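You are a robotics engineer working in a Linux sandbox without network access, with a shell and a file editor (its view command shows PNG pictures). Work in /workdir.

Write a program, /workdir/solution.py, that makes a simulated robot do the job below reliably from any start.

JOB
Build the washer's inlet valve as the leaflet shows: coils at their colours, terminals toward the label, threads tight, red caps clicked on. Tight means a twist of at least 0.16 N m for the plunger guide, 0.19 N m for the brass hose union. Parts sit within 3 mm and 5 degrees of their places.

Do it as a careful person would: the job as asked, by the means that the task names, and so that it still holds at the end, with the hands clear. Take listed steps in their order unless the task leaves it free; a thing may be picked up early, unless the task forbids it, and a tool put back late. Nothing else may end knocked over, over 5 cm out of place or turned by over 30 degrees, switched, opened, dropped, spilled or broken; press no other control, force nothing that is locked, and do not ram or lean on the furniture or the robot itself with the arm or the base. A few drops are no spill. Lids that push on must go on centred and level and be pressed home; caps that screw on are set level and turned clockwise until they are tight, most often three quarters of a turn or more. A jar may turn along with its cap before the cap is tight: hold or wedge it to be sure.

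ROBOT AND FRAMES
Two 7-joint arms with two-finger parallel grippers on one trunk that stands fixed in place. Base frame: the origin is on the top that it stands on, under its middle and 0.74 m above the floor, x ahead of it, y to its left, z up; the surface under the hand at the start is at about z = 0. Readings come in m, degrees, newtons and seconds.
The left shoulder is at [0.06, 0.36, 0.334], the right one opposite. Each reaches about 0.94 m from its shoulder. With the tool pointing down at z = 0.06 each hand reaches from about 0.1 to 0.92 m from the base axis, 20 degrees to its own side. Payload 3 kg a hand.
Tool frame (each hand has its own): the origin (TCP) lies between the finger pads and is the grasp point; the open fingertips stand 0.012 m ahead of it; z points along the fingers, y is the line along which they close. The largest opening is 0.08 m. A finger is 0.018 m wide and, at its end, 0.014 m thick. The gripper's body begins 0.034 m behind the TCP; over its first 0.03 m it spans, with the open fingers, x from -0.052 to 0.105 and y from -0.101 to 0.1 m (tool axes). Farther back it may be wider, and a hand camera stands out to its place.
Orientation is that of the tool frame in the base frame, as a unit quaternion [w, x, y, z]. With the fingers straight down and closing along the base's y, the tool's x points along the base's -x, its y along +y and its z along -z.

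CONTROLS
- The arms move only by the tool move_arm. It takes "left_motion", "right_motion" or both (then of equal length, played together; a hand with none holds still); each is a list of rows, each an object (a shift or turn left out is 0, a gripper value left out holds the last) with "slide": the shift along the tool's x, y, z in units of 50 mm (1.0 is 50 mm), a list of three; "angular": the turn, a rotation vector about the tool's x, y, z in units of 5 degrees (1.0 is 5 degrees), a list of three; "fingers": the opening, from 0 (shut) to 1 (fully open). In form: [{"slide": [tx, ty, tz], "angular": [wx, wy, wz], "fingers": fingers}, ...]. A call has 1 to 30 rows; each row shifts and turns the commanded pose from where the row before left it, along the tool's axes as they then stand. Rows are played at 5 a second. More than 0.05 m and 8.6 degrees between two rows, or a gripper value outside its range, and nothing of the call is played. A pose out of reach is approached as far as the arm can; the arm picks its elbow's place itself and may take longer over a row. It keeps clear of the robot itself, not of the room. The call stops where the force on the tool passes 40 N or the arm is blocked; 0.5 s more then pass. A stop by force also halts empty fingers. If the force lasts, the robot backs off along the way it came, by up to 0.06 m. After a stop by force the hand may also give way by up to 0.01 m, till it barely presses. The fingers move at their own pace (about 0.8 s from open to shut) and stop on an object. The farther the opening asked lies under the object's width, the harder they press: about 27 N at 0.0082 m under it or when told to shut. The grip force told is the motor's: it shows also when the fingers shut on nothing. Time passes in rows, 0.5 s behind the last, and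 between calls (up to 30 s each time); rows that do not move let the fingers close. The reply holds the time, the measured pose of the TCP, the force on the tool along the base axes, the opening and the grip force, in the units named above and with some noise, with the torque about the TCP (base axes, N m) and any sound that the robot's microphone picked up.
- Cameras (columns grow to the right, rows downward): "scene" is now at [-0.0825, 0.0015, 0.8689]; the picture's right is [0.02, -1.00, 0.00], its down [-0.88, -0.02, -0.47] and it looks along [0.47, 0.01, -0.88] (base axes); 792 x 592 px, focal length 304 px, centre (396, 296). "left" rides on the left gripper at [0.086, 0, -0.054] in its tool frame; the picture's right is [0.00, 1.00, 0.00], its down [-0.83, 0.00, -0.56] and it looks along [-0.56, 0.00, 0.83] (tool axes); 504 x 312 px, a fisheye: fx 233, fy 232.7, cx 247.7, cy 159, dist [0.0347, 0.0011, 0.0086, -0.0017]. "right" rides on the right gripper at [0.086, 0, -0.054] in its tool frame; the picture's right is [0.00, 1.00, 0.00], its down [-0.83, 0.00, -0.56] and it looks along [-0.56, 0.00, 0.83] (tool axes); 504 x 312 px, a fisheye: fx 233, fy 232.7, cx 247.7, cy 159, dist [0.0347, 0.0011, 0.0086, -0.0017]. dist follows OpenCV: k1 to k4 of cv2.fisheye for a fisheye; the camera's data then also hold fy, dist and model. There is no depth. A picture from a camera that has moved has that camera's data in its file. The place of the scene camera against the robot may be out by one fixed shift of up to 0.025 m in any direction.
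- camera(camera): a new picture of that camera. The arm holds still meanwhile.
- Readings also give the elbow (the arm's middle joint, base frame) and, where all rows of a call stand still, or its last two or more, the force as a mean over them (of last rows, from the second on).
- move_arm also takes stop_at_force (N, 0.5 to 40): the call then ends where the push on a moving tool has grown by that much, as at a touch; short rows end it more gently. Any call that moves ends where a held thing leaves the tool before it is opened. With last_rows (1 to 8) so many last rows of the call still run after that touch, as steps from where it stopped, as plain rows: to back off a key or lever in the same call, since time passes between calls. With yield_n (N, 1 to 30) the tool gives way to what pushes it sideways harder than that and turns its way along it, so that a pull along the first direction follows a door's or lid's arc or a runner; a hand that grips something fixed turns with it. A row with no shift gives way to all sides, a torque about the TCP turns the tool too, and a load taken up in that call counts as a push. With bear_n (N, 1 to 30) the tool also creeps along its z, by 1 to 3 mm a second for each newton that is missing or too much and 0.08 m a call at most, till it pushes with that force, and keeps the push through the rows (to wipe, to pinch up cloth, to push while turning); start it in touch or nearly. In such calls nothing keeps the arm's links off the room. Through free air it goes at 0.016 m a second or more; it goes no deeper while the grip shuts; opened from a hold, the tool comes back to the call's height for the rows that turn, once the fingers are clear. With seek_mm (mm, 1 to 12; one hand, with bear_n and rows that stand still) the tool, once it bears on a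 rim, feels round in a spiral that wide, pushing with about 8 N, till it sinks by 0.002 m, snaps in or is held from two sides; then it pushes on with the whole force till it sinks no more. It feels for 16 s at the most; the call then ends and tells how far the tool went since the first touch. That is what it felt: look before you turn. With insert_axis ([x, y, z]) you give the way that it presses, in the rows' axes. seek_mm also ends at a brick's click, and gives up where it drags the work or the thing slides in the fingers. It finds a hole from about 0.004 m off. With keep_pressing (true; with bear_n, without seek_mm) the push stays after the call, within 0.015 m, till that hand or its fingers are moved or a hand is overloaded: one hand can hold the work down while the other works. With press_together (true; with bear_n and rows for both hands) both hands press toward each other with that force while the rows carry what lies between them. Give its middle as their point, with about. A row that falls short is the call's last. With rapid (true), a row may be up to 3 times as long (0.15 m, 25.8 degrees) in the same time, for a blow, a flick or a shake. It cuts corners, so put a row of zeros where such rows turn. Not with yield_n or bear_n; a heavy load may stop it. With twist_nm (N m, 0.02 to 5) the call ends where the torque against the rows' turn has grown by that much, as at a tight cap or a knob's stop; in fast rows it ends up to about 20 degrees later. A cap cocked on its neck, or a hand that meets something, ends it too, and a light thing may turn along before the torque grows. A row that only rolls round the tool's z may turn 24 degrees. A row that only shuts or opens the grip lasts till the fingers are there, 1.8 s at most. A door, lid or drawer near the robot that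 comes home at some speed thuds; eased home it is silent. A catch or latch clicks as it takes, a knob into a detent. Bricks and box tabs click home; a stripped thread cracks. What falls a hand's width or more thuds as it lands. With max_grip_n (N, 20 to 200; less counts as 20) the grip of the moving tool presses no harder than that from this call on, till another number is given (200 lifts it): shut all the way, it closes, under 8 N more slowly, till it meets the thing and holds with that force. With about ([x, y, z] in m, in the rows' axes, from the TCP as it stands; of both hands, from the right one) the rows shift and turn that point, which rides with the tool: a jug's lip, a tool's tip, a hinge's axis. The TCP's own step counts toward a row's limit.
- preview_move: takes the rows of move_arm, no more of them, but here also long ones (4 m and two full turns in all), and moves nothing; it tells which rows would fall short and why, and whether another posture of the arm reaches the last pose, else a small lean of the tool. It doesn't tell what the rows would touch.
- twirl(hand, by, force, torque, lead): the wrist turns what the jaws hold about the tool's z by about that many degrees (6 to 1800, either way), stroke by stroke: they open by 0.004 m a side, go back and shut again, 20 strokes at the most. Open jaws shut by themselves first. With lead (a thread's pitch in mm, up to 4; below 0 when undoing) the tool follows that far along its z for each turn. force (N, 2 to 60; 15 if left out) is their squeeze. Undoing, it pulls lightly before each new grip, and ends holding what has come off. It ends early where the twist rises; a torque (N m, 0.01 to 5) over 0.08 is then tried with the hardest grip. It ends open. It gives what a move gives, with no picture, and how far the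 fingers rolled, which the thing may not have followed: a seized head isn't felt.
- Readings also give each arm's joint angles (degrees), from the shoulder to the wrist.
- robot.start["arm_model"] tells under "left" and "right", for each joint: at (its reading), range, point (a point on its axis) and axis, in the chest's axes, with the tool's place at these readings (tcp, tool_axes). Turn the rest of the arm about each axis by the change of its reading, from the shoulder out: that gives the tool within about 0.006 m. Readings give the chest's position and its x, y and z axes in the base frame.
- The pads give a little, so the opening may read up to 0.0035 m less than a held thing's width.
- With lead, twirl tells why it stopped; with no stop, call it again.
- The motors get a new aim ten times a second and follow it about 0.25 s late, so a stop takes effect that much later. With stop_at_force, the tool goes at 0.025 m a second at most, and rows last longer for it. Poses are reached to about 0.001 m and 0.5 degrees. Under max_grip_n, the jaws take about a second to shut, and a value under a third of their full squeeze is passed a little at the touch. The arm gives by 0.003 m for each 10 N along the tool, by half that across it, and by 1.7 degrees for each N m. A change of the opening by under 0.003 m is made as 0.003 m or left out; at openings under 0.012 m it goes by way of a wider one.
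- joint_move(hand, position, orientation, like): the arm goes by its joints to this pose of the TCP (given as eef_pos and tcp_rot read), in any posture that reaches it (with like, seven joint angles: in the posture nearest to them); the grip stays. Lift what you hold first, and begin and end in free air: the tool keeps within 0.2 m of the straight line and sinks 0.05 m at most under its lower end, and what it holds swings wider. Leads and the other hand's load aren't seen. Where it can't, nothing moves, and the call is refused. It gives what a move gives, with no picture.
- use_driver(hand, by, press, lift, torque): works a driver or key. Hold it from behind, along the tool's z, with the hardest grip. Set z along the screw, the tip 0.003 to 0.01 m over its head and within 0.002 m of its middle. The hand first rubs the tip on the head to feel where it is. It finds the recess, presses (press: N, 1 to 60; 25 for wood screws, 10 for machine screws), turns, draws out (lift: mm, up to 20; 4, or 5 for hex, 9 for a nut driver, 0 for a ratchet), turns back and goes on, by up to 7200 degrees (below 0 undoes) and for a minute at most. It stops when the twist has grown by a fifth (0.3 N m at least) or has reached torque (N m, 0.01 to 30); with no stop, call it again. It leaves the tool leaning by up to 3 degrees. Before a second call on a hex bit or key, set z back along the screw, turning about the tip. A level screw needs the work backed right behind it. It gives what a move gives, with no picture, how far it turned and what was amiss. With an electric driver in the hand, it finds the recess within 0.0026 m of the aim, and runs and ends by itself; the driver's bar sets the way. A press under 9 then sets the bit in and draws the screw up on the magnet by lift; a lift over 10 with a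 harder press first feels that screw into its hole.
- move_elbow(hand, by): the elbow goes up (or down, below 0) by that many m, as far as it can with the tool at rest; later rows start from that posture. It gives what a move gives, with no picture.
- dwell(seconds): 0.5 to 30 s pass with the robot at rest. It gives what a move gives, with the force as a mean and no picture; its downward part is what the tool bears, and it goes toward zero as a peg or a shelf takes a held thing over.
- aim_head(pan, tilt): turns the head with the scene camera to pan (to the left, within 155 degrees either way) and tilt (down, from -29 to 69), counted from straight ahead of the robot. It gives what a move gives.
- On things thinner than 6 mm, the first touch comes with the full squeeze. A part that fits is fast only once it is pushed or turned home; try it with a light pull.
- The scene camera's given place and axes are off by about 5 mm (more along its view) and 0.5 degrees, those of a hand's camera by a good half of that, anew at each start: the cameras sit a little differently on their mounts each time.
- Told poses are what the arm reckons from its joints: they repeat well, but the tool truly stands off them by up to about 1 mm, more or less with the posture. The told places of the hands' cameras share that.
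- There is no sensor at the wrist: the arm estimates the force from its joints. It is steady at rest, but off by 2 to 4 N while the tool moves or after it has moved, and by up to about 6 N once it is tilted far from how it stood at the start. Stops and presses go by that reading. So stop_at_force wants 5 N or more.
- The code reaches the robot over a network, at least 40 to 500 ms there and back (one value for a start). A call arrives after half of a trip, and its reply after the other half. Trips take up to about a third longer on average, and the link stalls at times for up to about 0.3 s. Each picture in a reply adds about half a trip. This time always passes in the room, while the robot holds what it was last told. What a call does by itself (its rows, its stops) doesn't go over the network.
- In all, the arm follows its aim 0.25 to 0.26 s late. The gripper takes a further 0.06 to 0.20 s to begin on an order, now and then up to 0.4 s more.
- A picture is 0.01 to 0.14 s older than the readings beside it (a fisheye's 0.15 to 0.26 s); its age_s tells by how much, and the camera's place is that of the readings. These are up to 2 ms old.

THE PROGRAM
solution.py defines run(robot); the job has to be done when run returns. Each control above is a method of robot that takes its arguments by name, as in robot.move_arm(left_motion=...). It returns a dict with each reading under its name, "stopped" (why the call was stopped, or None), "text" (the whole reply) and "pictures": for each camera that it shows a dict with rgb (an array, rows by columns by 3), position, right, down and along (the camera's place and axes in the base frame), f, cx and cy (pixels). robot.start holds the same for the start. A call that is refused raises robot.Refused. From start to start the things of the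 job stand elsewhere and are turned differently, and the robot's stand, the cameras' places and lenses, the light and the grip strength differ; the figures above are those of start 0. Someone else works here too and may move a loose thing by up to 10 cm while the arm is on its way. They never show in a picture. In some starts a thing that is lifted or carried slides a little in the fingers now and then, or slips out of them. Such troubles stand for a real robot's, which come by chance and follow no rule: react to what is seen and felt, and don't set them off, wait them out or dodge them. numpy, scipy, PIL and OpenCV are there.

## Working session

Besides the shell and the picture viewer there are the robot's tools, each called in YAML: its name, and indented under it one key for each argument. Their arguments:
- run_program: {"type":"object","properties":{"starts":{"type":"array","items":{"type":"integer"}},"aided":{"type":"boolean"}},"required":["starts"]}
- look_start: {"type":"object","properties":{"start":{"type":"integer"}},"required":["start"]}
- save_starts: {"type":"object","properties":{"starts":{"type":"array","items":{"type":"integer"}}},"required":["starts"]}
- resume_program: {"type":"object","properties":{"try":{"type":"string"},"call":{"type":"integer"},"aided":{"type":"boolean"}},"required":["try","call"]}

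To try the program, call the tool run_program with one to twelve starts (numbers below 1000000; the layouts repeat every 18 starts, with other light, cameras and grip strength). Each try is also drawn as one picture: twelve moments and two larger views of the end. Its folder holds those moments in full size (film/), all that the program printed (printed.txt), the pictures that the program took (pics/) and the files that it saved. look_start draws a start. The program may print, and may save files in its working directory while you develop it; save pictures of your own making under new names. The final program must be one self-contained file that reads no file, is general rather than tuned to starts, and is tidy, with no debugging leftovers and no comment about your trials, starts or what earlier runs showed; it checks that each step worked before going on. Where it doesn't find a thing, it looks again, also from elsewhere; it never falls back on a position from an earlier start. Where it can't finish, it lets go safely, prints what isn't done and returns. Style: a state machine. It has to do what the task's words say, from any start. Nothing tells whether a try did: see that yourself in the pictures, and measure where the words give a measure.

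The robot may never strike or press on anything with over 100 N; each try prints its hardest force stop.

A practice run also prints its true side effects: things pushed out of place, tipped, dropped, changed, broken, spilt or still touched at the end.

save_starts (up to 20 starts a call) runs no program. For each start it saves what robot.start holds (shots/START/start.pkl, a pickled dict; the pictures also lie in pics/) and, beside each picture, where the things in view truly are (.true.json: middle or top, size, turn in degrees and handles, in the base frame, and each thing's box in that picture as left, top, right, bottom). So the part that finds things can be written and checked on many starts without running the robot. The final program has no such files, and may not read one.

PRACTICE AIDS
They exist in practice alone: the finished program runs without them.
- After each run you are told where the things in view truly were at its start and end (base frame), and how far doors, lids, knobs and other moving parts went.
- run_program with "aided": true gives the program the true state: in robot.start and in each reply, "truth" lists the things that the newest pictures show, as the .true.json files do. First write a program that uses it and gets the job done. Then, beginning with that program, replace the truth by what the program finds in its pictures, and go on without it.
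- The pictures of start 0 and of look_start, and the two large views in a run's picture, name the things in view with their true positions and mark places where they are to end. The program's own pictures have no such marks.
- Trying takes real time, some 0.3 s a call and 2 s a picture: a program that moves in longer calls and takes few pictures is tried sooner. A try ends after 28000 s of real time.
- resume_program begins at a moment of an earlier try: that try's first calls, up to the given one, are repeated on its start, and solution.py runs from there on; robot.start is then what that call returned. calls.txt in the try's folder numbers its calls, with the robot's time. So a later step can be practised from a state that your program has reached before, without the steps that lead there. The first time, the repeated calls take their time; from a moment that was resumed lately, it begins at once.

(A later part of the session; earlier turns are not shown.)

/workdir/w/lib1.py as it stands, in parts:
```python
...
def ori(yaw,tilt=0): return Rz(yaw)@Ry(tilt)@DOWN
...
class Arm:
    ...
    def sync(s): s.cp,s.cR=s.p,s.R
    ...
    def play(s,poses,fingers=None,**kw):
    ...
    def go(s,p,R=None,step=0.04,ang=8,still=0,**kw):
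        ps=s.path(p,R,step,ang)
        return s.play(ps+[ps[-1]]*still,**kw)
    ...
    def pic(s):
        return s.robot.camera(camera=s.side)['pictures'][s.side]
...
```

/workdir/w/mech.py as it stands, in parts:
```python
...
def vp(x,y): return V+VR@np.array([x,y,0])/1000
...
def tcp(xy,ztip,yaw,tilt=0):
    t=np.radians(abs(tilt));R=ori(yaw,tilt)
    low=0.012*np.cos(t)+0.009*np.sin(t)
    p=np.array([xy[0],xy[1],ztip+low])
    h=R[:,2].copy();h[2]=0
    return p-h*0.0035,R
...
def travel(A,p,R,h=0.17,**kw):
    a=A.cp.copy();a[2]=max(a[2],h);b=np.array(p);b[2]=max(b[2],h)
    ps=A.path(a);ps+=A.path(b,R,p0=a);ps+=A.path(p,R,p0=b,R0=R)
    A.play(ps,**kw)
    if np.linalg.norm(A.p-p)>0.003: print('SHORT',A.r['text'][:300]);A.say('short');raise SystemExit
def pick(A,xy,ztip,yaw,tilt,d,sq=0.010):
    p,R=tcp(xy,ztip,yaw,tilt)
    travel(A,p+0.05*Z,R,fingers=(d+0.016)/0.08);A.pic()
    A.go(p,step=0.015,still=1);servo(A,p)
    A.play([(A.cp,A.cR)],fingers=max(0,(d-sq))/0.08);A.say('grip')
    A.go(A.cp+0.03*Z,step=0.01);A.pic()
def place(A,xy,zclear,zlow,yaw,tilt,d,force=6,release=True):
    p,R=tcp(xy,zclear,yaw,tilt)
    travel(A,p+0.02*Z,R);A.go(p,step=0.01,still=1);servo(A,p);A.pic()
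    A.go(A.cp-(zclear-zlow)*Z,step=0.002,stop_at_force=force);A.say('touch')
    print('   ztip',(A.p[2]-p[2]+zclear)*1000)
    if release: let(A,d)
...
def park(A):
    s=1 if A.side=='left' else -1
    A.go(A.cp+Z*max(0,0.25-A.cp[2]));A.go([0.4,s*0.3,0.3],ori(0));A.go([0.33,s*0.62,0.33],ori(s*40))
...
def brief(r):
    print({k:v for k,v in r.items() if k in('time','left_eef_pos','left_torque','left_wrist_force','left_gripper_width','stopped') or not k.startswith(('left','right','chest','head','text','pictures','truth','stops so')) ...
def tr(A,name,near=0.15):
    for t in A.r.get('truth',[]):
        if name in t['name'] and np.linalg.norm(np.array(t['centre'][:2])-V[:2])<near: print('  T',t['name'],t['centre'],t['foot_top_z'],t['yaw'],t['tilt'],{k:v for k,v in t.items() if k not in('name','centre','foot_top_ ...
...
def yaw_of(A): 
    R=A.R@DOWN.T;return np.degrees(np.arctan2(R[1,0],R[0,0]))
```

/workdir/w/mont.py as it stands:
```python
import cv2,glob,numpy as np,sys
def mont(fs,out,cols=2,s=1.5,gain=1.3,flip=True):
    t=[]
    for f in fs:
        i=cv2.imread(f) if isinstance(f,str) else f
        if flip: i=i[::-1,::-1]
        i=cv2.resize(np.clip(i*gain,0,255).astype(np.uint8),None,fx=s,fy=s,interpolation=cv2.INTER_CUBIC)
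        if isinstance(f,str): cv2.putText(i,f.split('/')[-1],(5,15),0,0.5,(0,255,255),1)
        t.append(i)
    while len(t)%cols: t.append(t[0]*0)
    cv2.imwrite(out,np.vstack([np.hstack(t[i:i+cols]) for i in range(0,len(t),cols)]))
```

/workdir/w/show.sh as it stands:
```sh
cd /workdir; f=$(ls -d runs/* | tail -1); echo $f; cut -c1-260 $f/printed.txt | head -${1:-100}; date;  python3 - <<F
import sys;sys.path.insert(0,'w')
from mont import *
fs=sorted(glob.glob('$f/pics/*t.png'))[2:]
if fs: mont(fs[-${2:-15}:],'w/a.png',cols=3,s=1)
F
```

resume_program:
  try: "015_start9"
  call: 296
  aided: true

```text
start 9: the program ran to its end; ended at 1223 s after 78 calls; force stops 0; side effects: none; picture: runs/016_start9/film.png
truly, at the start (base frame, m): rubber diaphragm middle [0.155, 0.25, 0.011], turned 94.0 degrees; blue coil middle [0.276, -0.274, 0.017], turned -75.0 degrees; rubber diaphragm middle [0.201, 0.253, 0.011], turned 94.0 degrees; yellow coil middle [0.351, -0.262, 0.017], turned -89.0 degrees; rubber diaphragm middle [0.247, 0.256, 0.011], turned 94.0 degrees; green coil middle [0.201, -0.283, 0.017], turned -79.0 degrees; clamp bar middle [0.461, 0.037, 0.017], turned -87.0 degrees; flow limiter middle [0.299, 0.26, 0.017], turned 94.0 degrees; mesh strainer middle [0.349, 0.197, 0.015], turned 94.0 degrees; plunger guide middle [0.189, -0.218, 0.033], turned 97.0 degrees; plunger guide middle [0.254, -0.21, 0.033], turned 97.0 degrees; plunger guide middle [0.32, -0.202, 0.033], turned 97.0 degrees; push cap middle [0.387, -0.193, 0.012], turned 97.0 degrees; push cap middle [0.403, -0.252, 0.012], turned 97.0 degrees; brass hose union middle [0.351, 0.263, 0.032], turned 94.0 degrees; inlet valve leaflet middle [0.619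, 0.085, 0.133], turned -88.0 degrees
truly, at the end (base frame, m): blue coil middle [0.358, 0.058, 0.076], turned -90.0 degrees; rubber diaphragm middle [0.161, 0.209, 0.011], turned 95.0 degrees; yellow coil middle [0.361, 0.006, 0.076], turned -149.0 degrees; green coil middle [0.359, -0.058, 0.076], turned -90.0 degrees; clamp bar middle [0.461, 0.037, 0.017], turned -87.0 degrees; mesh strainer middle [0.348, 0.197, 0.015], turned 93.0 degrees; plunger guide middle [0.365, -0.058, 0.071], turned -67.0 degrees; plunger guide middle [0.365, 0.0, 0.071], turned -47.0 degrees; plunger guide middle [0.365, 0.058, 0.071], turned -98.0 degrees; push cap middle [0.365, -0.102, 0.102], turned 87.0 degrees; push cap middle [0.403, -0.252, 0.012], turned 97.0 degrees; brass hose union middle [0.303, 0.0, 0.069], turned 16.0 degrees; bar rest middle [0.461, 0.037, 0.007], turned -87.0 degrees; thumb nut middle [0.323, 0.612, 0.088], turned -90.0 degrees; pump housing middle [0.311, 0.56, 0.091], turned -90.0 degrees; thumb nut middle [0.323, 0.508, 0.088], turned -90.0 degrees
': [0.3288, 0.6192, 0.3322], 'left_wrist_force': [-1.8, -1.2, -0.3], 'left_torque': [0.2, -0.14, -0.15], 'left_gripper_width': 0.0217, 'fingers rolled': 360.0, 'strokes': 3}
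  T brass hose union [0.303, 0.0, 0.072] [0.044, 0.1] 4.0 0 {}
{'stopped': None, 'time': 1065.8, 'left_eef_pos': [0.3288, 0.6192, 0.3322], 'left_wrist_force': [-1.8, -1.0, -0.3], 'left_torque': [0.19, -0.13, -0.17], 'left_gripper_width': 0.0217, 'fingers rolled': 940.0, 'strokes': 6}
{'stopped': None, 'time': 1133.2, 'left_eef_pos': [0.3288, 0.6192, 0.3322], 'left_wrist_force': [-1.7, -0.9, -0.1], 'left_torque': [0.22, -0.13, -0.16], 'left_gripper_width': 0.0217, 'fingers rolled': 720.0, 'strokes': 5}
{'stopped': None, 'time': 1199.3, 'left_eef_pos': [0.3288, 0.6192, 0.3322], 'left_wrist_force': [-1.6, -0.9, -0.2], 'left_torque': [0.22, -0.15, -0.13], 'left_gripper_width': 0.0217, 'fingers rolled': 424.0, 'strokes': 6}
{'stopped': None, 'time': 1206.6, 'left_eef_pos': [0.3288, 0.6192, 0.3322], 'left_wrist_force': [-1.6, -1.0, -0.2], 'left_torque': [0.25, -0.15, -0.12], 'left_gripper_width': 0.0217, 'fingers rolled': 45.0, 'strokes': 1}
  T brass hose union [0.303, 0.0, 0.069] [0.041, 0.097] 16.0 0 {}
{'stopped': None, 'time': 1213.8, 'left_eef_pos': [0.3288, 0.6192, 0.3322], 'left_wrist_force': [-1.4, -0.9, -0.2], 'left_torque': [0.24, -0.14, -0.14], 'left_gripper_width': 0.0217, 'fingers rolled': 30.0, 'strokes': 1}
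  T brass hose union [0.303, 0.0, 0.069] [0.041, 0.097] 16.0 0 {}
22.735692610569753
{'stopped': None, 'time': 1219.6, 'left_eef_pos': [0.3288, 0.6192, 0.3322], 'left_wrist_force': [-1.4, -1.0, -0.2], 'left_torque': [0.25, -0.13, -0.14], 'left_gripper_width': 0.0217, 'fingers rolled': 30.0, 'strokes': 1}
  T brass hose union [0.303, 0.0, 0.069] [0.041, 0.097] 16.0 0 {}
-7.451595708531019
  T blue coil [0.358, 0.058, 0.076] [0.063, 0.089] -90.0 0 {}
  T yellow coil [0.361, 0.006, 0.076] [0.063, 0.089] -149.0 0 {}
  T green coil [0.359, -0.058, 0.076] [0.063, 0.089] -90.0 0 {}
  T clamp bar [0.461, 0.037, 0.017] [0.014, 0.019] -87.0 0 {}
  T flow limiter [0.303, 0.0, 0.049] [0.036, 0.061] -41.0 0 {}
  T plunger guide [0.365, -0.058, 0.071] [0.042, 0.099] -67.0 0 {}
  T plunger guide [0.365, 0.0, 0.071] [0.042, 0.099] -47.0 0 {}
  T plunger guide [0.365, 0.058, 0.071] [0.042, 0.099] -98.0 0 {}
  T push cap [0.365, -0.102, 0.102] [0.095, 0.11] 87.0 0 {}
  T brass hose union [0.303, 0.0, 0.069] [0.041, 0.097] 16.0 0 {}
  T bar rest [0.461, 0.037, 0.007] [0.0, 0.014] -87.0 0 {}
```

```bash
cd /workdir; bash w/show.sh 90 15 | sed "s/'stops so far': '1, the hardest at 40 N'//" | cut -c1-290
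```

```text
runs/016_start9
   servo 0 [-0.1  0.1 -0.1]
grip t 879.2 p [298.9 260.2  33.2] e [-0.1  0.2  0.2] [ 0.1 -0.   0.1] F [-1.4 -0.8  1.2] T [-0.06, -0.28, -0.09] w 0.0171 41.2  {}
   servo 0 [-0.1  0.  -0.1]
touch t 893.3 p [303.4   0.3  65.3] e [0. 0. 0.] [0. 0. 0.] F [0.5 0.4 0.9] T [-0.25, 0.04, 0.01] w 0.0171 41.6 stopped in row 11 (right hand): the force on the tool changed by as mu {}
   ztip 53.3
open t 894.6 p [303.4   0.2  65.2] e [ 0.  -0.1 -0.1] [-0.1 -0.  -0. ] F [0.3 0.2 0.4] T [-0.26, 0.03, 0.0] w 0.0241 0.1  {}
  T flow limiter [0.303, 0.0, 0.049] [0.036, 0.061] -41.0 0 {}
   servo 4 [0.4 0.3 7.9]
grip t 913.8 p [347.  201.3  37.2] e [1.1 1.8 8.2] [ 0.3 -0.2 -0.2] F [-2.  -2.4 16.9] T [-0.33, -0.33, 0.05] w 0.0024 0.3  {}
   servo 4 [-0.2 -0.3 -0.8]
touch t 931.4 p [303.3   0.   73.6] e [0. 0. 0.] [0. 0. 0.] F [-1.4 -0.4  1.8] T [-0.18, -0.22, 0.15] w 0.0024 0.1 stopped in row 8 (right hand): the force on the tool changed by as muc {}
   ztip 61.6
open t 932.7 p [303.2   0.   73.6] e [-0.1  0.   0. ] [0. 0. 0.] F [-1.4 -0.2  1.4] T [-0.17, -0.23, 0.14] w 0.0185 0.0  {}
  T flow limiter [0.303, 0.0, 0.049] [0.036, 0.061] -41.0 0 {}
   servo 4 [-0.8 -0.1 -0.9]
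grip t 950.4 p [350.3 262.9  59.1] e [ 0.3 -0.9 -0.9] [ 0.   0.3 -0.2] F [-1.8 -0.6  0.3] T [0.0, -0.25, 0.0] w 0.0136 42.8  {}
   servo 4 [-0.5  1.   0.4]
touch t 969.9 p [302.    0.9 101. ] e [0. 0. 0.] [0. 0. 0.] F [-3.8 -0.3  2.2] T [-0.04, 0.01, 0.08] w 0.0133 43.8 stopped in row 20 (right hand): the force on the tool changed by as mu {}
   ztip 89.0
  T brass hose union [0.303, 0.0, 0.074] [0.046, 0.102] 4.0 0 {}
{'stopped': None, 'time': 1000.3, 'left_eef_pos': [0.3288, 0.6192, 0.3322], 'left_wrist_force': [-1.8, -1.2, -0.3], 'left_torque': [0.2, -0.14, -0.15], 'left_gripper_width': 0.0217, 'fingers rolled': 360.0, 'strokes': 3}
  T brass hose union [0.303, 0.0, 0.072] [0.044, 0.1] 4.0 0 {}
{'stopped': None, 'time': 1065.8, 'left_eef_pos': [0.3288, 0.6192, 0.3322], 'left_wrist_force': [-1.8, -1.0, -0.3], 'left_torque': [0.19, -0.13, -0.17], 'left_gripper_width': 0.0217, 'fingers rolled': 940.0, 'strokes': 6}
{'stopped': None, 'time': 1133.2, 'left_eef_pos': [0.3288, 0.6192, 0.3322], 'left_wrist_force': [-1.7, -0.9, -0.1], 'left_torque': [0.22, -0.13, -0.16], 'left_gripper_width': 0.0217, 'fingers rolled': 720.0, 'strokes': 5}
{'stopped': None, 'time': 1199.3, 'left_eef_pos': [0.3288, 0.6192, 0.3322], 'left_wrist_force': [-1.6, -0.9, -0.2], 'left_torque': [0.22, -0.15, -0.13], 'left_gripper_width': 0.0217, 'fingers rolled': 424.0, 'strokes': 6}
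{'stopped': None, 'time': 1206.6, 'left_eef_pos': [0.3288, 0.6192, 0.3322], 'left_wrist_force': [-1.6, -1.0, -0.2], 'left_torque': [0.25, -0.15, -0.12], 'left_gripper_width': 0.0217, 'fingers rolled': 45.0, 'strokes': 1}
  T brass hose union [0.303, 0.0, 0.069] [0.041, 0.097] 16.0 0 {}
{'stopped': None, 'time': 1213.8, 'left_eef_pos': [0.3288, 0.6192, 0.3322], 'left_wrist_force': [-1.4, -0.9, -0.2], 'left_torque': [0.24, -0.14, -0.14], 'left_gripper_width': 0.0217, 'fingers rolled': 30.0, 'strokes': 1}
  T brass hose union [0.303, 0.0, 0.069] [0.041, 0.097] 16.0 0 {}
22.735692610569753
{'stopped': None, 'time': 1219.6, 'left_eef_pos': [0.3288, 0.6192, 0.3322], 'left_wrist_force': [-1.4, -1.0, -0.2], 'left_torque': [0.25, -0.13, -0.14], 'left_gripper_width': 0.0217, 'fingers rolled': 30.0, 'strokes': 1}
  T brass hose union [0.303, 0.0, 0.069] [0.041, 0.097] 16.0 0 {}
-7.451595708531019
  T blue coil [0.358, 0.058, 0.076] [0.063, 0.089] -90.0 0 {}
  T yellow coil [0.361, 0.006, 0.076] [0.063, 0.089] -149.0 0 {}
  T green coil [0.359, -0.058, 0.076] [0.063, 0.089] -90.0 0 {}
  T clamp bar [0.461, 0.037, 0.017] [0.014, 0.019] -87.0 0 {}
  T flow limiter [0.303, 0.0, 0.049] [0.036, 0.061] -41.0 0 {}
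  T plunger guide [0.365, -0.058, 0.071] [0.042, 0.099] -67.0 0 {}
  T plunger guide [0.365, 0.0, 0.071] [0.042, 0.099] -47.0 0 {}
  T plunger guide [0.365, 0.058, 0.071] [0.042, 0.099] -98.0 0 {}
  T push cap [0.365, -0.102, 0.102] [0.095, 0.11] 87.0 0 {}
  T brass hose union [0.303, 0.0, 0.069] [0.041, 0.097] 16.0 0 {}
  T bar rest [0.461, 0.037, 0.007] [0.0, 0.014] -87.0 0 {}
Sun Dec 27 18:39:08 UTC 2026
```

View /workdir/w/a.png

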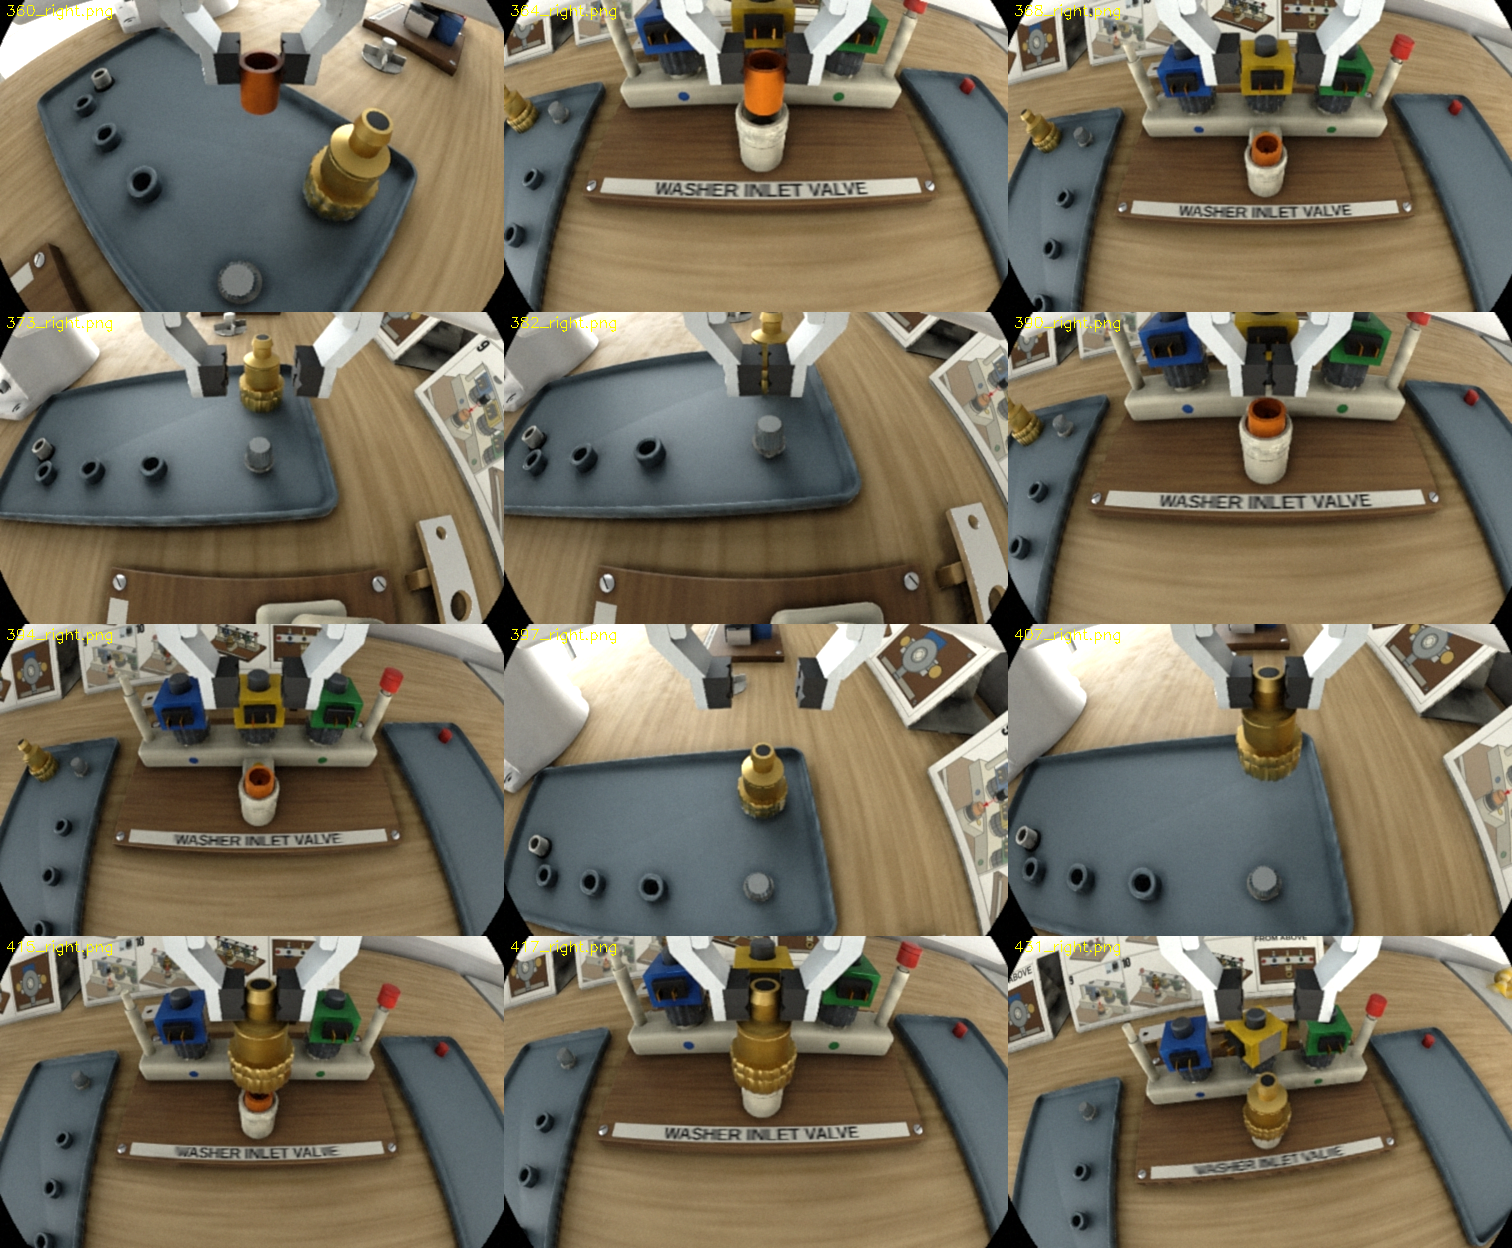

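```bash
cd /workdir; grep -n camera runs/016_start9/calls.txt | tail -14; sed -i "s/'left_eef_pos','left_torque','left_wrist_force','left_gripper_width'/SIDE+'_eef_pos',SIDE+'_torque',SIDE+'_wrist_force',SIDE+'_gripper_width'/" w/mech.py; cat w/lib1.py w/mech.py > solution.py; cat >> solution.py <<'F'
SIDE='right'
def run(robot):
    L=Arm(robot,'right')
    I=vp(-62,0)
    L.go(L.cp+0.05*Z,ori(60))
    pick(L,(.349,.197),0.015,135,0,0.013)
    L.go(L.cp+0.1*Z,ori(60))
    place(L,I,0.080,0.06,0,0,0.013);L.go(L.cp);tr(L,'strainer');tr(L,'limiter')
    pick(L,(.351,.263),0.031,90,0,0.026)
    place(L,I,0.115,0.07,40,0,0.026,release=False);L.pic();L.r=robot.dwell(seconds=0.5);tr(L,'union');tr(L,'strainer')
    for i in range(16):
        r=robot.twirl(hand='right',by=80,force=30,torque=0.3,lead=2.0);brief(r);L.r=r;L.sync();tr(L,'union');print(yaw_of(L))
        L.go(L.cp,ori(40),ang=20)
        if r['stopped']: break
    r=robot.twirl(hand='right',by=40,force=60,torque=0.3,lead=2.0);brief(r);L.r=r;L.sync();tr(L,'union');print(yaw_of(L))
    L.go(L.cp,ori(0),ang=20)
    L.go(L.cp+0.06*Z);L.pic();L.go(L.cp);tr(L,'')
F
```

```text
296:296 856.1 s camera
304:304 875.7 s camera
308:308 881.1 s camera
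312:312 889.6 s camera
316:316 896.7 s camera
320:320 903.9 s camera
329:329 915.7 s camera
337:337 928.6 s camera
341:341 934.7 s camera
344:344 940.4 s camera
353:353 952.3 s camera
361:361 964.9 s camera
363:363 970.4 s camera
373:373 1221.3 s camera
```

resume_program:
  try: "016_start9"
  call: 316
  aided: true

```text
start 9: the program ran to its end; ended at 1125 s after 76 calls; force stops 0; side effects: none; picture: runs/017_start9/film.png
truly, at the start (base frame, m): rubber diaphragm middle [0.155, 0.25, 0.011], turned 94.0 degrees; blue coil middle [0.276, -0.274, 0.017], turned -75.0 degrees; rubber diaphragm middle [0.201, 0.253, 0.011], turned 94.0 degrees; yellow coil middle [0.351, -0.262, 0.017], turned -89.0 degrees; rubber diaphragm middle [0.247, 0.256, 0.011], turned 94.0 degrees; green coil middle [0.201, -0.283, 0.017], turned -79.0 degrees; clamp bar middle [0.461, 0.037, 0.017], turned -87.0 degrees; flow limiter middle [0.299, 0.26, 0.017], turned 94.0 degrees; mesh strainer middle [0.349, 0.197, 0.015], turned 94.0 degrees; plunger guide middle [0.189, -0.218, 0.033], turned 97.0 degrees; plunger guide middle [0.254, -0.21, 0.033], turned 97.0 degrees; plunger guide middle [0.32, -0.202, 0.033], turned 97.0 degrees; push cap middle [0.387, -0.193, 0.012], turned 97.0 degrees; push cap middle [0.403, -0.252, 0.012], turned 97.0 degrees; brass hose union middle [0.351, 0.263, 0.032], turned 94.0 degrees; inlet valve leaflet middle [0.619, 0.085, 0.133], turned -88.0 degrees
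truly, at the end (base frame, m): blue coil middle [0.358, 0.058, 0.076], turned -90.0 degrees; rubber diaphragm middle [0.161, 0.209, 0.011], turned 95.0 degrees; yellow coil middle [0.358, 0.0, 0.076], turned -88.0 degrees; green coil middle [0.359, -0.058, 0.076], turned -90.0 degrees; clamp bar middle [0.461, 0.037, 0.017], turned -87.0 degrees; plunger guide middle [0.365, -0.058, 0.071], turned -67.0 degrees; plunger guide middle [0.365, 0.0, 0.071], turned -47.0 degrees; plunger guide middle [0.365, 0.058, 0.071], turned -98.0 degrees; push cap middle [0.365, -0.102, 0.102], turned 87.0 degrees; push cap middle [0.403, -0.252, 0.012], turned 97.0 degrees; brass hose union middle [0.303, 0.0, 0.069], turned 46.0 degrees; bar rest middle [0.461, 0.037, 0.007], turned -87.0 degrees; thumb nut middle [0.323, 0.612, 0.088], turned -90.0 degrees; pump housing middle [0.311, 0.56, 0.091], turned -90.0 degrees; thumb nut middle [0.323, 0.508, 0.088], turned -90.0 degrees; grey seal tray middle [0.252, 0.226, 0.007], turned -86.0 degrees
'strokes': 2}
  T brass hose union [0.303, 0.0, 0.07] [0.042, 0.098] -33.0 0 {}
-40.240244118051876
{'stopped': None, 'time': 1069.7, 'right_eef_pos': [0.303, 0.0008, 0.0797], 'right_wrist_force': [-1.3, -1.0, -0.4], 'right_torque': [-0.16, -0.08, 0.07], 'right_gripper_width': 0.0392, 'fingers rolled': 80.0, 'strokes': 2}
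  T brass hose union [0.303, 0.0, 0.07] [0.042, 0.098] -114.0 0 {}
-39.985875710630445
{'stopped': None, 'time': 1079.2, 'right_eef_pos': [0.3026, 0.0011, 0.0791], 'right_wrist_force': [-1.9, -0.9, 0.4], 'right_torque': [0.05, -0.27, 0.16], 'right_gripper_width': 0.0395, 'fingers rolled': 80.0, 'strokes': 2}
  T brass hose union [0.303, 0.0, 0.069] [0.041, 0.097] 166.0 0 {}
-39.87805909372533
{'stopped': None, 'time': 1088.7, 'right_eef_pos': [0.3028, 0.001, 0.0785], 'right_wrist_force': [-0.8, -1.4, -1.1], 'right_torque': [0.0, -0.28, 0.09], 'right_gripper_width': 0.0403, 'fingers rolled': 80.0, 'strokes': 2}
  T brass hose union [0.303, 0.0, 0.069] [0.041, 0.097] 87.0 0 {}
-39.98575116239268
{'stopped': 'the twist at the wrist rose to the torque asked for', 'time': 1106.1, 'right_eef_pos': [0.3029, 0.0009, 0.0786], 'right_wrist_force': [-0.7, -1.0, -0.5], 'right_torque': [-0.05, -0.12, 0.01], 'right_gripper_width': 0.0392, 'fingers rolled': 56.0, 'strokes': 2}
  T brass hose union [0.303, 0.0, 0.069] [0.041, 0.097] 51.0 0 {}
3.8982911003646157
{'stopped': 'the twist at the wrist rose to the torque asked for', 'time': 1120.2, 'right_eef_pos': [0.303, 0.0009, 0.0782], 'right_wrist_force': [-1.4, -1.3, -0.1], 'right_torque': [0.06, -0.19, 0.12], 'right_gripper_width': 0.0388, 'fingers rolled': 1.0, 'strokes': 2}
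  T brass hose union [0.303, 0.0, 0.069] [0.041, 0.097] 46.0 0 {}
32.77251158114084
  T blue coil [0.358, 0.058, 0.076] [0.063, 0.089] -90.0 0 {}
  T yellow coil [0.358, 0.0, 0.076] [0.063, 0.089] -88.0 0 {}
  T green coil [0.359, -0.058, 0.076] [0.063, 0.089] -90.0 0 {}
  T clamp bar [0.461, 0.037, 0.017] [0.014, 0.019] -87.0 0 {}
  T flow limiter [0.303, 0.0, 0.049] [0.036, 0.061] -41.0 0 {}
  T mesh strainer [0.303, 0.0, 0.066] [0.055, 0.076] -42.0 0 {}
  T plunger guide [0.365, -0.058, 0.071] [0.042, 0.099] -67.0 0 {}
  T plunger guide [0.365, 0.0, 0.071] [0.042, 0.099] -47.0 0 {}
  T plunger guide [0.365, 0.058, 0.071] [0.042, 0.099] -98.0 0 {}
  T push cap [0.365, -0.102, 0.102] [0.095, 0.11] 87.0 0 {}
  T brass hose union [0.303, 0.0, 0.069] [0.041, 0.097] 46.0 0 {}
  T bar rest [0.461, 0.037, 0.007] [0.0, 0.014] -87.0 0 {}
```

```bash
cd /workdir; bash w/show.sh 100 12 | sed "s/'stops so far': '1, the hardest at 40 N'//;s/right_//g" | cut -c1-290
```

```text
runs/017_start9
   servo 4 [-0.7  0.1 -0.1]
grip t 913.4 p [348.3 197.1  26.9] e [ 0.3  0.  -0.1] [ 0.3  0.1 -0. ] F [-1.7  0.4  0. ] T [-0.15, -0.16, 0.12] w 0.0136 42.7  {}
   servo 1 [ 0.2  0.2 -0.1]
touch t 928.1 p [303.7   0.4  77.7] e [0. 0. 0.] [0. 0. 0.] F [-1.2  0.5  2.6] T [-0.33, -0.2, 0.03] w 0.0136 43.1 stopped in row 11 (right hand): the force on the tool changed by as mu {}
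   ztip 65.7
open t 929.4 p [303.6   0.3  77.6] e [-0.1 -0.1 -0.1] [0. 0. 0.] F [-1.2  0.6  0.9] T [-0.31, -0.2, 0.03] w 0.0189 0.1  {}
  T mesh strainer [0.303, 0.0, 0.066] [0.055, 0.076] -42.0 0 {}
  T flow limiter [0.303, 0.0, 0.049] [0.036, 0.061] -41.0 0 {}
   servo 4 [-0.5 -0.2 -0.1]
grip t 946.8 p [350.4 262.8  42.9] e [-1.6 -0.5 -0.1] [ 0.1 -0.2  0.1] F [-1.4 -0.4  0.3] T [-0.11, -0.01, 0.19] w 0.0255 41.1  {}
   servo 4 [-0.2  0.  -0.6]
touch t 964.5 p [302.2   0.4  84.9] e [0. 0. 0.] [0. 0. 0.] F [-3.4 -0.8  0.1] T [-0.05, -0.03, 0.19] w 0.0255 41.4 stopped in row 23 (right hand): the force on the tool changed by as mu {}
   ztip 72.9
  T brass hose union [0.303, 0.0, 0.074] [0.046, 0.102] 45.0 0 {}
  T mesh strainer [0.303, 0.0, 0.066] [0.055, 0.076] -42.0 0 {}
{'stopped': None, 'time': 973.8, 'eef_pos': [0.3031, 0.001, 0.0843], 'wrist_force': [0.0, -1.0, -0.2], 'torque': [-0.01, -0.18, -0.04], 'gripper_width': 0.0406, 'fingers rolled': 80.0, 'strokes': 2}
  T brass hose union [0.303, 0.0, 0.074] [0.046, 0.102] -33.0 0 {}
-39.77047695668314
{'stopped': None, 'time': 983.3, 'eef_pos': [0.3031, 0.0009, 0.0841], 'wrist_force': [0.3, -0.6, -0.7], 'torque': [-0.09, 0.03, 0.11], 'gripper_width': 0.0392, 'fingers rolled': 80.0, 'strokes': 2}
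  T brass hose union [0.303, 0.0, 0.073] [0.045, 0.101] -113.0 0 {}
-39.98575116239268
{'stopped': None, 'time': 992.8, 'eef_pos': [0.3029, 0.001, 0.0837], 'wrist_force': [1.3, 0.2, 0.8], 'torque': [-0.16, 0.21, 0.07], 'gripper_width': 0.0395, 'fingers rolled': 80.0, 'strokes': 2}
  T brass hose union [0.303, 0.0, 0.073] [0.045, 0.101] 167.0 0 {}
-40.13278691942225
{'stopped': None, 'time': 1002.4, 'eef_pos': [0.3032, 0.0007, 0.0832], 'wrist_force': [-0.4, -1.2, -1.1], 'torque': [0.1, -0.05, 0.05], 'gripper_width': 0.0395, 'fingers rolled': 80.0, 'strokes': 2}
  T brass hose union [0.303, 0.0, 0.072] [0.044, 0.1] 87.0 0 {}
-39.87824279375785
{'stopped': None, 'time': 1012.2, 'eef_pos': [0.3032, 0.0006, 0.0827], 'wrist_force': [-1.4, -0.7, -0.9], 'torque': [-0.14, -0.24, -0.08], 'gripper_width': 0.0392, 'fingers rolled': 80.0, 'strokes': 2}
  T brass hose union [0.303, 0.0, 0.072] [0.044, 0.1] 7.0 0 {}
-39.87800788429509
{'stopped': None, 'time': 1021.6, 'eef_pos': [0.3028, 0.0011, 0.0821], 'wrist_force': [-0.6, 0.0, -1.6], 'torque': [-0.12, -0.22, 0.08], 'gripper_width': 0.0395, 'fingers rolled': 80.0, 'strokes': 2}
  T brass hose union [0.303, 0.0, 0.072] [0.044, 0.1] -74.0 0 {}
-40.240267682410796
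{'stopped': None, 'time': 1031.3, 'eef_pos': [0.303, 0.0008, 0.0811], 'wrist_force': [-0.9, -2.0, 0.3], 'torque': [0.14, -0.12, -0.07], 'gripper_width': 0.0395, 'fingers rolled': 80.0, 'strokes': 2}
  T brass hose union [0.303, 0.0, 0.071] [0.043, 0.099] -153.0 0 {}
-39.7700438866546
{'stopped': None, 'time': 1040.8, 'eef_pos': [0.3031, 0.0007, 0.0809], 'wrist_force': [-0.8, -1.1, -0.2], 'torque': [0.02, -0.1, -0.08], 'gripper_width': 0.0392, 'fingers rolled': 80.0, 'strokes': 2}
  T brass hose union [0.303, 0.0, 0.071] [0.043, 0.099] 127.0 0 {}
-39.878132573569154
{'stopped': None, 'time': 1050.3, 'eef_pos': [0.303, 0.0009, 0.0801], 'wrist_force': [-0.9, -1.0, 0.4], 'torque': [0.19, -0.07, 0.04], 'gripper_width': 0.0395, 'fingers rolled': 80.0, 'strokes': 2}
  T brass hose union [0.303, 0.0, 0.07] [0.042, 0.098] 47.0 0 {}
-40.13266229908402
{'stopped': None, 'time': 1060.0, 'eef_pos': [0.3029, 0.0007, 0.0805], 'wrist_force': [-0.1, 0.0, -0.4], 'torque': [-0.03, 0.11, -0.06], 'gripper_width': 0.0395, 'fingers rolled': 80.0, 'strokes': 2}
  T brass hose union [0.303, 0.0, 0.07] [0.042, 0.098] -33.0 0 {}
-40.240244118051876
{'stopped': None, 'time': 1069.7, 'eef_pos': [0.303, 0.0008, 0.0797], 'wrist_force': [-1.3, -1.0, -0.4], 'torque': [-0.16, -0.08, 0.07], 'gripper_width': 0.0392, 'fingers rolled': 80.0, 'strokes': 2}
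  T brass hose union [0.303, 0.0, 0.07] [0.042, 0.098] -114.0 0 {}
-39.985875710630445
{'stopped': None, 'time': 1079.2, 'eef_pos': [0.3026, 0.0011, 0.0791], 'wrist_force': [-1.9, -0.9, 0.4], 'torque': [0.05, -0.27, 0.16], 'gripper_width': 0.0395, 'fingers rolled': 80.0, 'strokes': 2}
  T brass hose union [0.303, 0.0, 0.069] [0.041, 0.097] 166.0 0 {}
-39.87805909372533
{'stopped': None, 'time': 1088.7, 'eef_pos': [0.3028, 0.001, 0.0785], 'wrist_force': [-0.8, -1.4, -1.1], 'torque': [0.0, -0.28, 0.09], 'gripper_width': 0.0403, 'fingers rolled': 80.0, 'strokes': 2}
  T brass hose union [0.303, 0.0, 0.069] [0.041, 0.097] 87.0 0 {}
-39.98575116239268
{'stopped': 'the twist at the wrist rose to the torque asked for', 'time': 1106.1, 'eef_pos': [0.3029, 0.0009, 0.0786], 'wrist_force': [-0.7, -1.0, -0.5], 'torque': [-0.05, -0.12, 0.01], 'gripper_width': 0.0392, 'fingers rolled': 56.0, 
  T brass hose union [0.303, 0.0, 0.069] [0.041, 0.097] 51.0 0 {}
3.8982911003646157
{'stopped': 'the twist at the wrist rose to the torque asked for', 'time': 1120.2, 'eef_pos': [0.303, 0.0009, 0.0782], 'wrist_force': [-1.4, -1.3, -0.1], 'torque': [0.06, -0.19, 0.12], 'gripper_width': 0.0388, 'fingers rolled': 1.0, 'st
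  T brass hose union [0.303, 0.0, 0.069] [0.041, 0.097] 46.0 0 {}
32.77251158114084
  T blue coil [0.358, 0.058, 0.076] [0.063, 0.089] -90.0 0 {}
  T yellow coil [0.358, 0.0, 0.076] [0.063, 0.089] -88.0 0 {}
  T green coil [0.359, -0.058, 0.076] [0.063, 0.089] -90.0 0 {}
  T clamp bar [0.461, 0.037, 0.017] [0.014, 0.019] -87.0 0 {}
  T flow limiter [0.303, 0.0, 0.049] [0.036, 0.061] -41.0 0 {}
  T mesh strainer [0.303, 0.0, 0.066] [0.055, 0.076] -42.0 0 {}
  T plunger guide [0.365, -0.058, 0.071] [0.042, 0.099] -67.0 0 {}
  T plunger guide [0.365, 0.0, 0.071] [0.042, 0.099] -47.0 0 {}
  T plunger guide [0.365, 0.058, 0.071] [0.042, 0.099] -98.0 0 {}
  T push cap [0.365, -0.102, 0.102] [0.095, 0.11] 87.0 0 {}
  T brass hose union [0.303, 0.0, 0.069] [0.041, 0.097] 46.0 0 {}
  T bar rest [0.461, 0.037, 0.007] [0.0, 0.014] -87.0 0 {}
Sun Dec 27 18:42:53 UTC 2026
```

View /workdir/w/a.png

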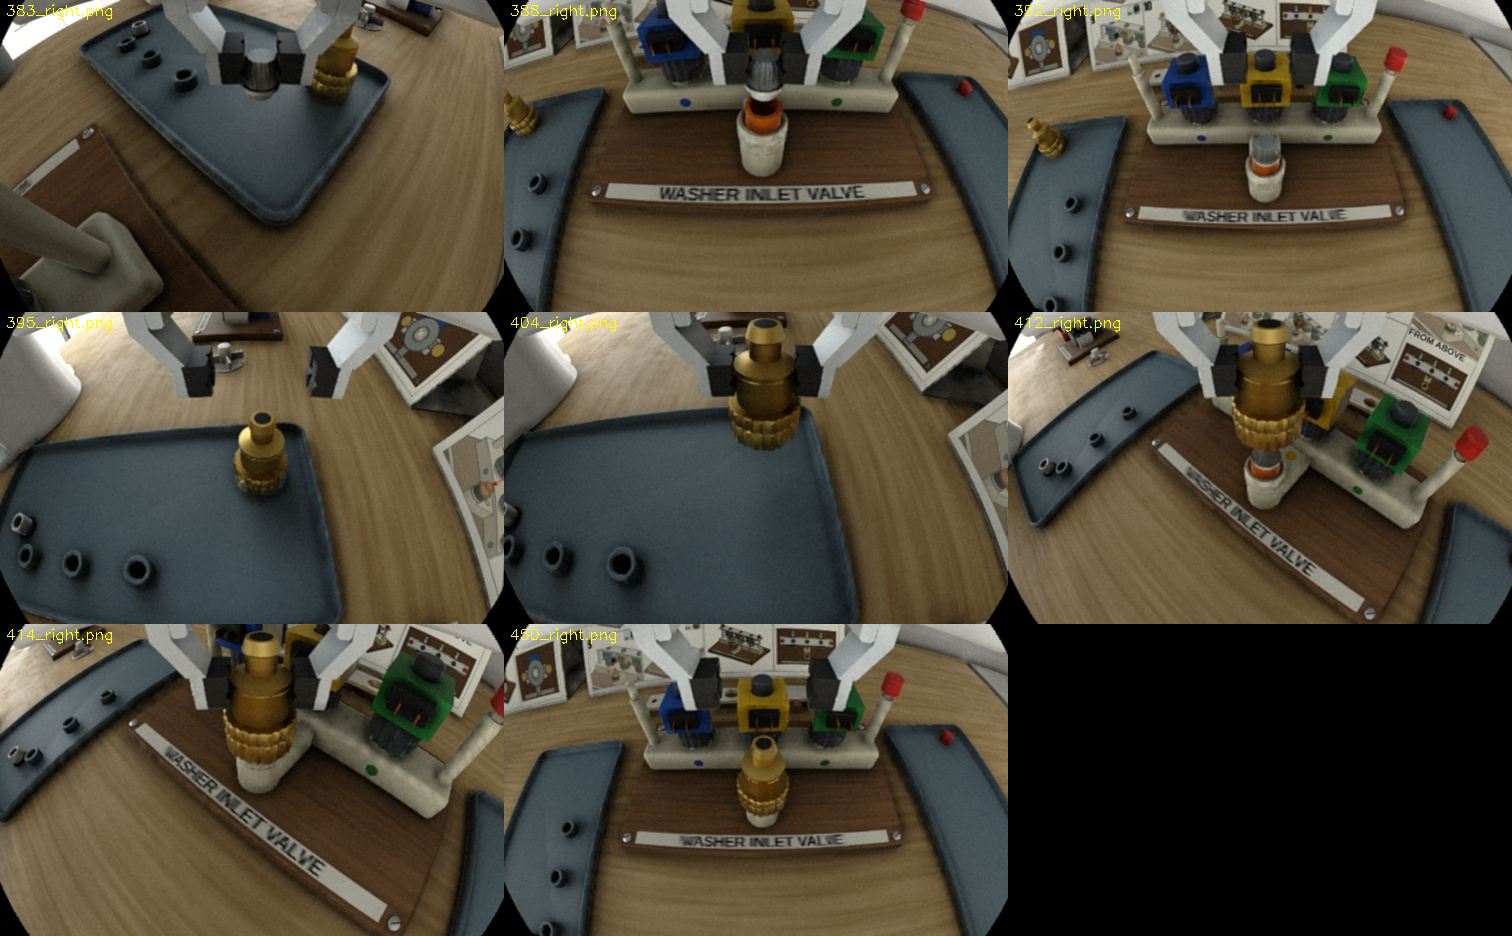

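```bash
cd /workdir; cat w/lib1.py w/mech.py > solution.py; cat >> solution.py <<'F'
SPEC={'push cap':(0.008,0.016,0.01),'plunger guide':(0.040,0.015,0.01),'yellow coil':(0.018,0.036,0.01),'blue coil':(0.018,0.036,0.01),
 'flow limiter':(0.017,0.018,0.01),'mesh strainer':(0.014,0.013,0.01),'brass hose union':(0.031,0.026,0.01),'rubber diaphragm':(0.0085,0.0155,0.003),'steel plunger':(0.026,0.01,0.01)}
def near(A,name,p):
    c=[t for t in A.r.get('truth',[]) if t['name']==name]
    if not c: return None
    return min(c,key=lambda t:np.linalg.norm(np.array(t['centre'])-p))
def look(A): 
    A.r=dict(A.r);A.r['truth']=A.robot.camera(camera=A.side)['truth']
def rel(A,name,tag):
    look(A);t=near(A,name,A.p)
    if t is None: return tag+' none'
    return '%s %s t%s w%.1f %s'%(tag,np.round(A.R.T@(np.array(t['centre'])-A.p)*1000).astype(int),t['tilt'],A.w*1000,A.r.get('heard',''))
def cycle(A,t,yaw0):
    name=t['name'];zt,d,sq=SPEC[name];c=np.array(t['centre'])
    for k in range(3):
        yaw=yaw0;xy=c[:2]
        if 'coil' in name:
            dd=t['yaw']+90;yaw=-180+dd;xy=xy+0.0065*np.array([np.cos(np.radians(dd)),np.sin(np.radians(dd))])
        p,R=tcp(xy,zt,yaw,0)
        travel(A,p+0.06*Z,R,fingers=(d+0.014)/0.08);look(A)
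        cs=[u for u in A.r['truth'] if u['name']==name]
        t2=near(A,name,c)
        if t2 is None: print(name,'not listed');return
        if np.linalg.norm(np.array(t2['centre'])-c)<0.003: break
        print(name,'MOVED',c,[(u['centre'],u['yaw'],u['tilt']) for u in cs]);return
    A.go(p,step=0.015,still=1,stop_at_force=15)
    if A.r['stopped']: print(name,'blocked');A.go(p+0.08*Z);return
    A.play([(A.cp,A.cR)],fingers=max(0,(d-sq))/0.08);o=[rel(A,name,'g')]
    A.go(A.cp+0.03*Z,step=0.01);st=A.r['stopped'];o.append(rel(A,name,'l'))
    if not st: A.go([p[0],p[1],0.19]);st=A.r['stopped'];o.append(rel(A,name,'u'))
    if not st: A.go([0.33,0,0.19]);st=A.r['stopped'];o.append(rel(A,name,'c'))
    if not st: A.go([p[0],p[1],0.19]);st=A.r['stopped']
    if not st: A.go(p+0.015*Z);st=A.r['stopped'];o.append(rel(A,name,'b'))
    print(round(A.r['time']),name,' | '.join(o),st or '')
    if st:
        A.r=A.robot.dwell(seconds=2);print('   ',[(u['centre'],u['yaw'],u['tilt']) for u in A.robot.camera(camera='scene')['truth'] if u['name']==name]);A.sync();A.go(A.cp+0.05*Z);return
    A.go(p-0.001*Z,step=0.003,stop_at_force=6)
    A.play([(A.cp,A.cR)],fingers=(d+0.008)/0.08);A.go(A.cp+0.07*Z)
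def run(robot):
    L=Arm(robot,'left');Rr=Arm(robot,'right')
    T=robot.start['truth']
    park(Rr);L.sync();L.go([0.38,0.1,0.25],ori(-70));L.go([0.38,-0.1,0.25],ori(-140))
    for name in ('plunger guide','yellow coil','blue coil','push cap'):
        ts=sorted([t for t in T if t['name']==name],key=lambda t:-t['centre'][0])[:2]
        for t in ts: cycle(L,t,-180+t['yaw']-90)
    L.go(L.cp+0.1*Z,ori(-90));park(L)
    Rr.sync();Rr.go([0.38,-0.1,0.25],ori(70));Rr.go([0.38,0.1,0.25],ori(140))
    for name in ('brass hose union','flow limiter','mesh strainer','rubber diaphragm','steel plunger'):
        ts=sorted([t for t in T if t['name']==name],key=lambda t:-t['centre'][0])[:1]
        for t in ts: cycle(Rr,t,135 if name in('flow limiter','mesh strainer') else 150)
F
```

```text
(no output)
```

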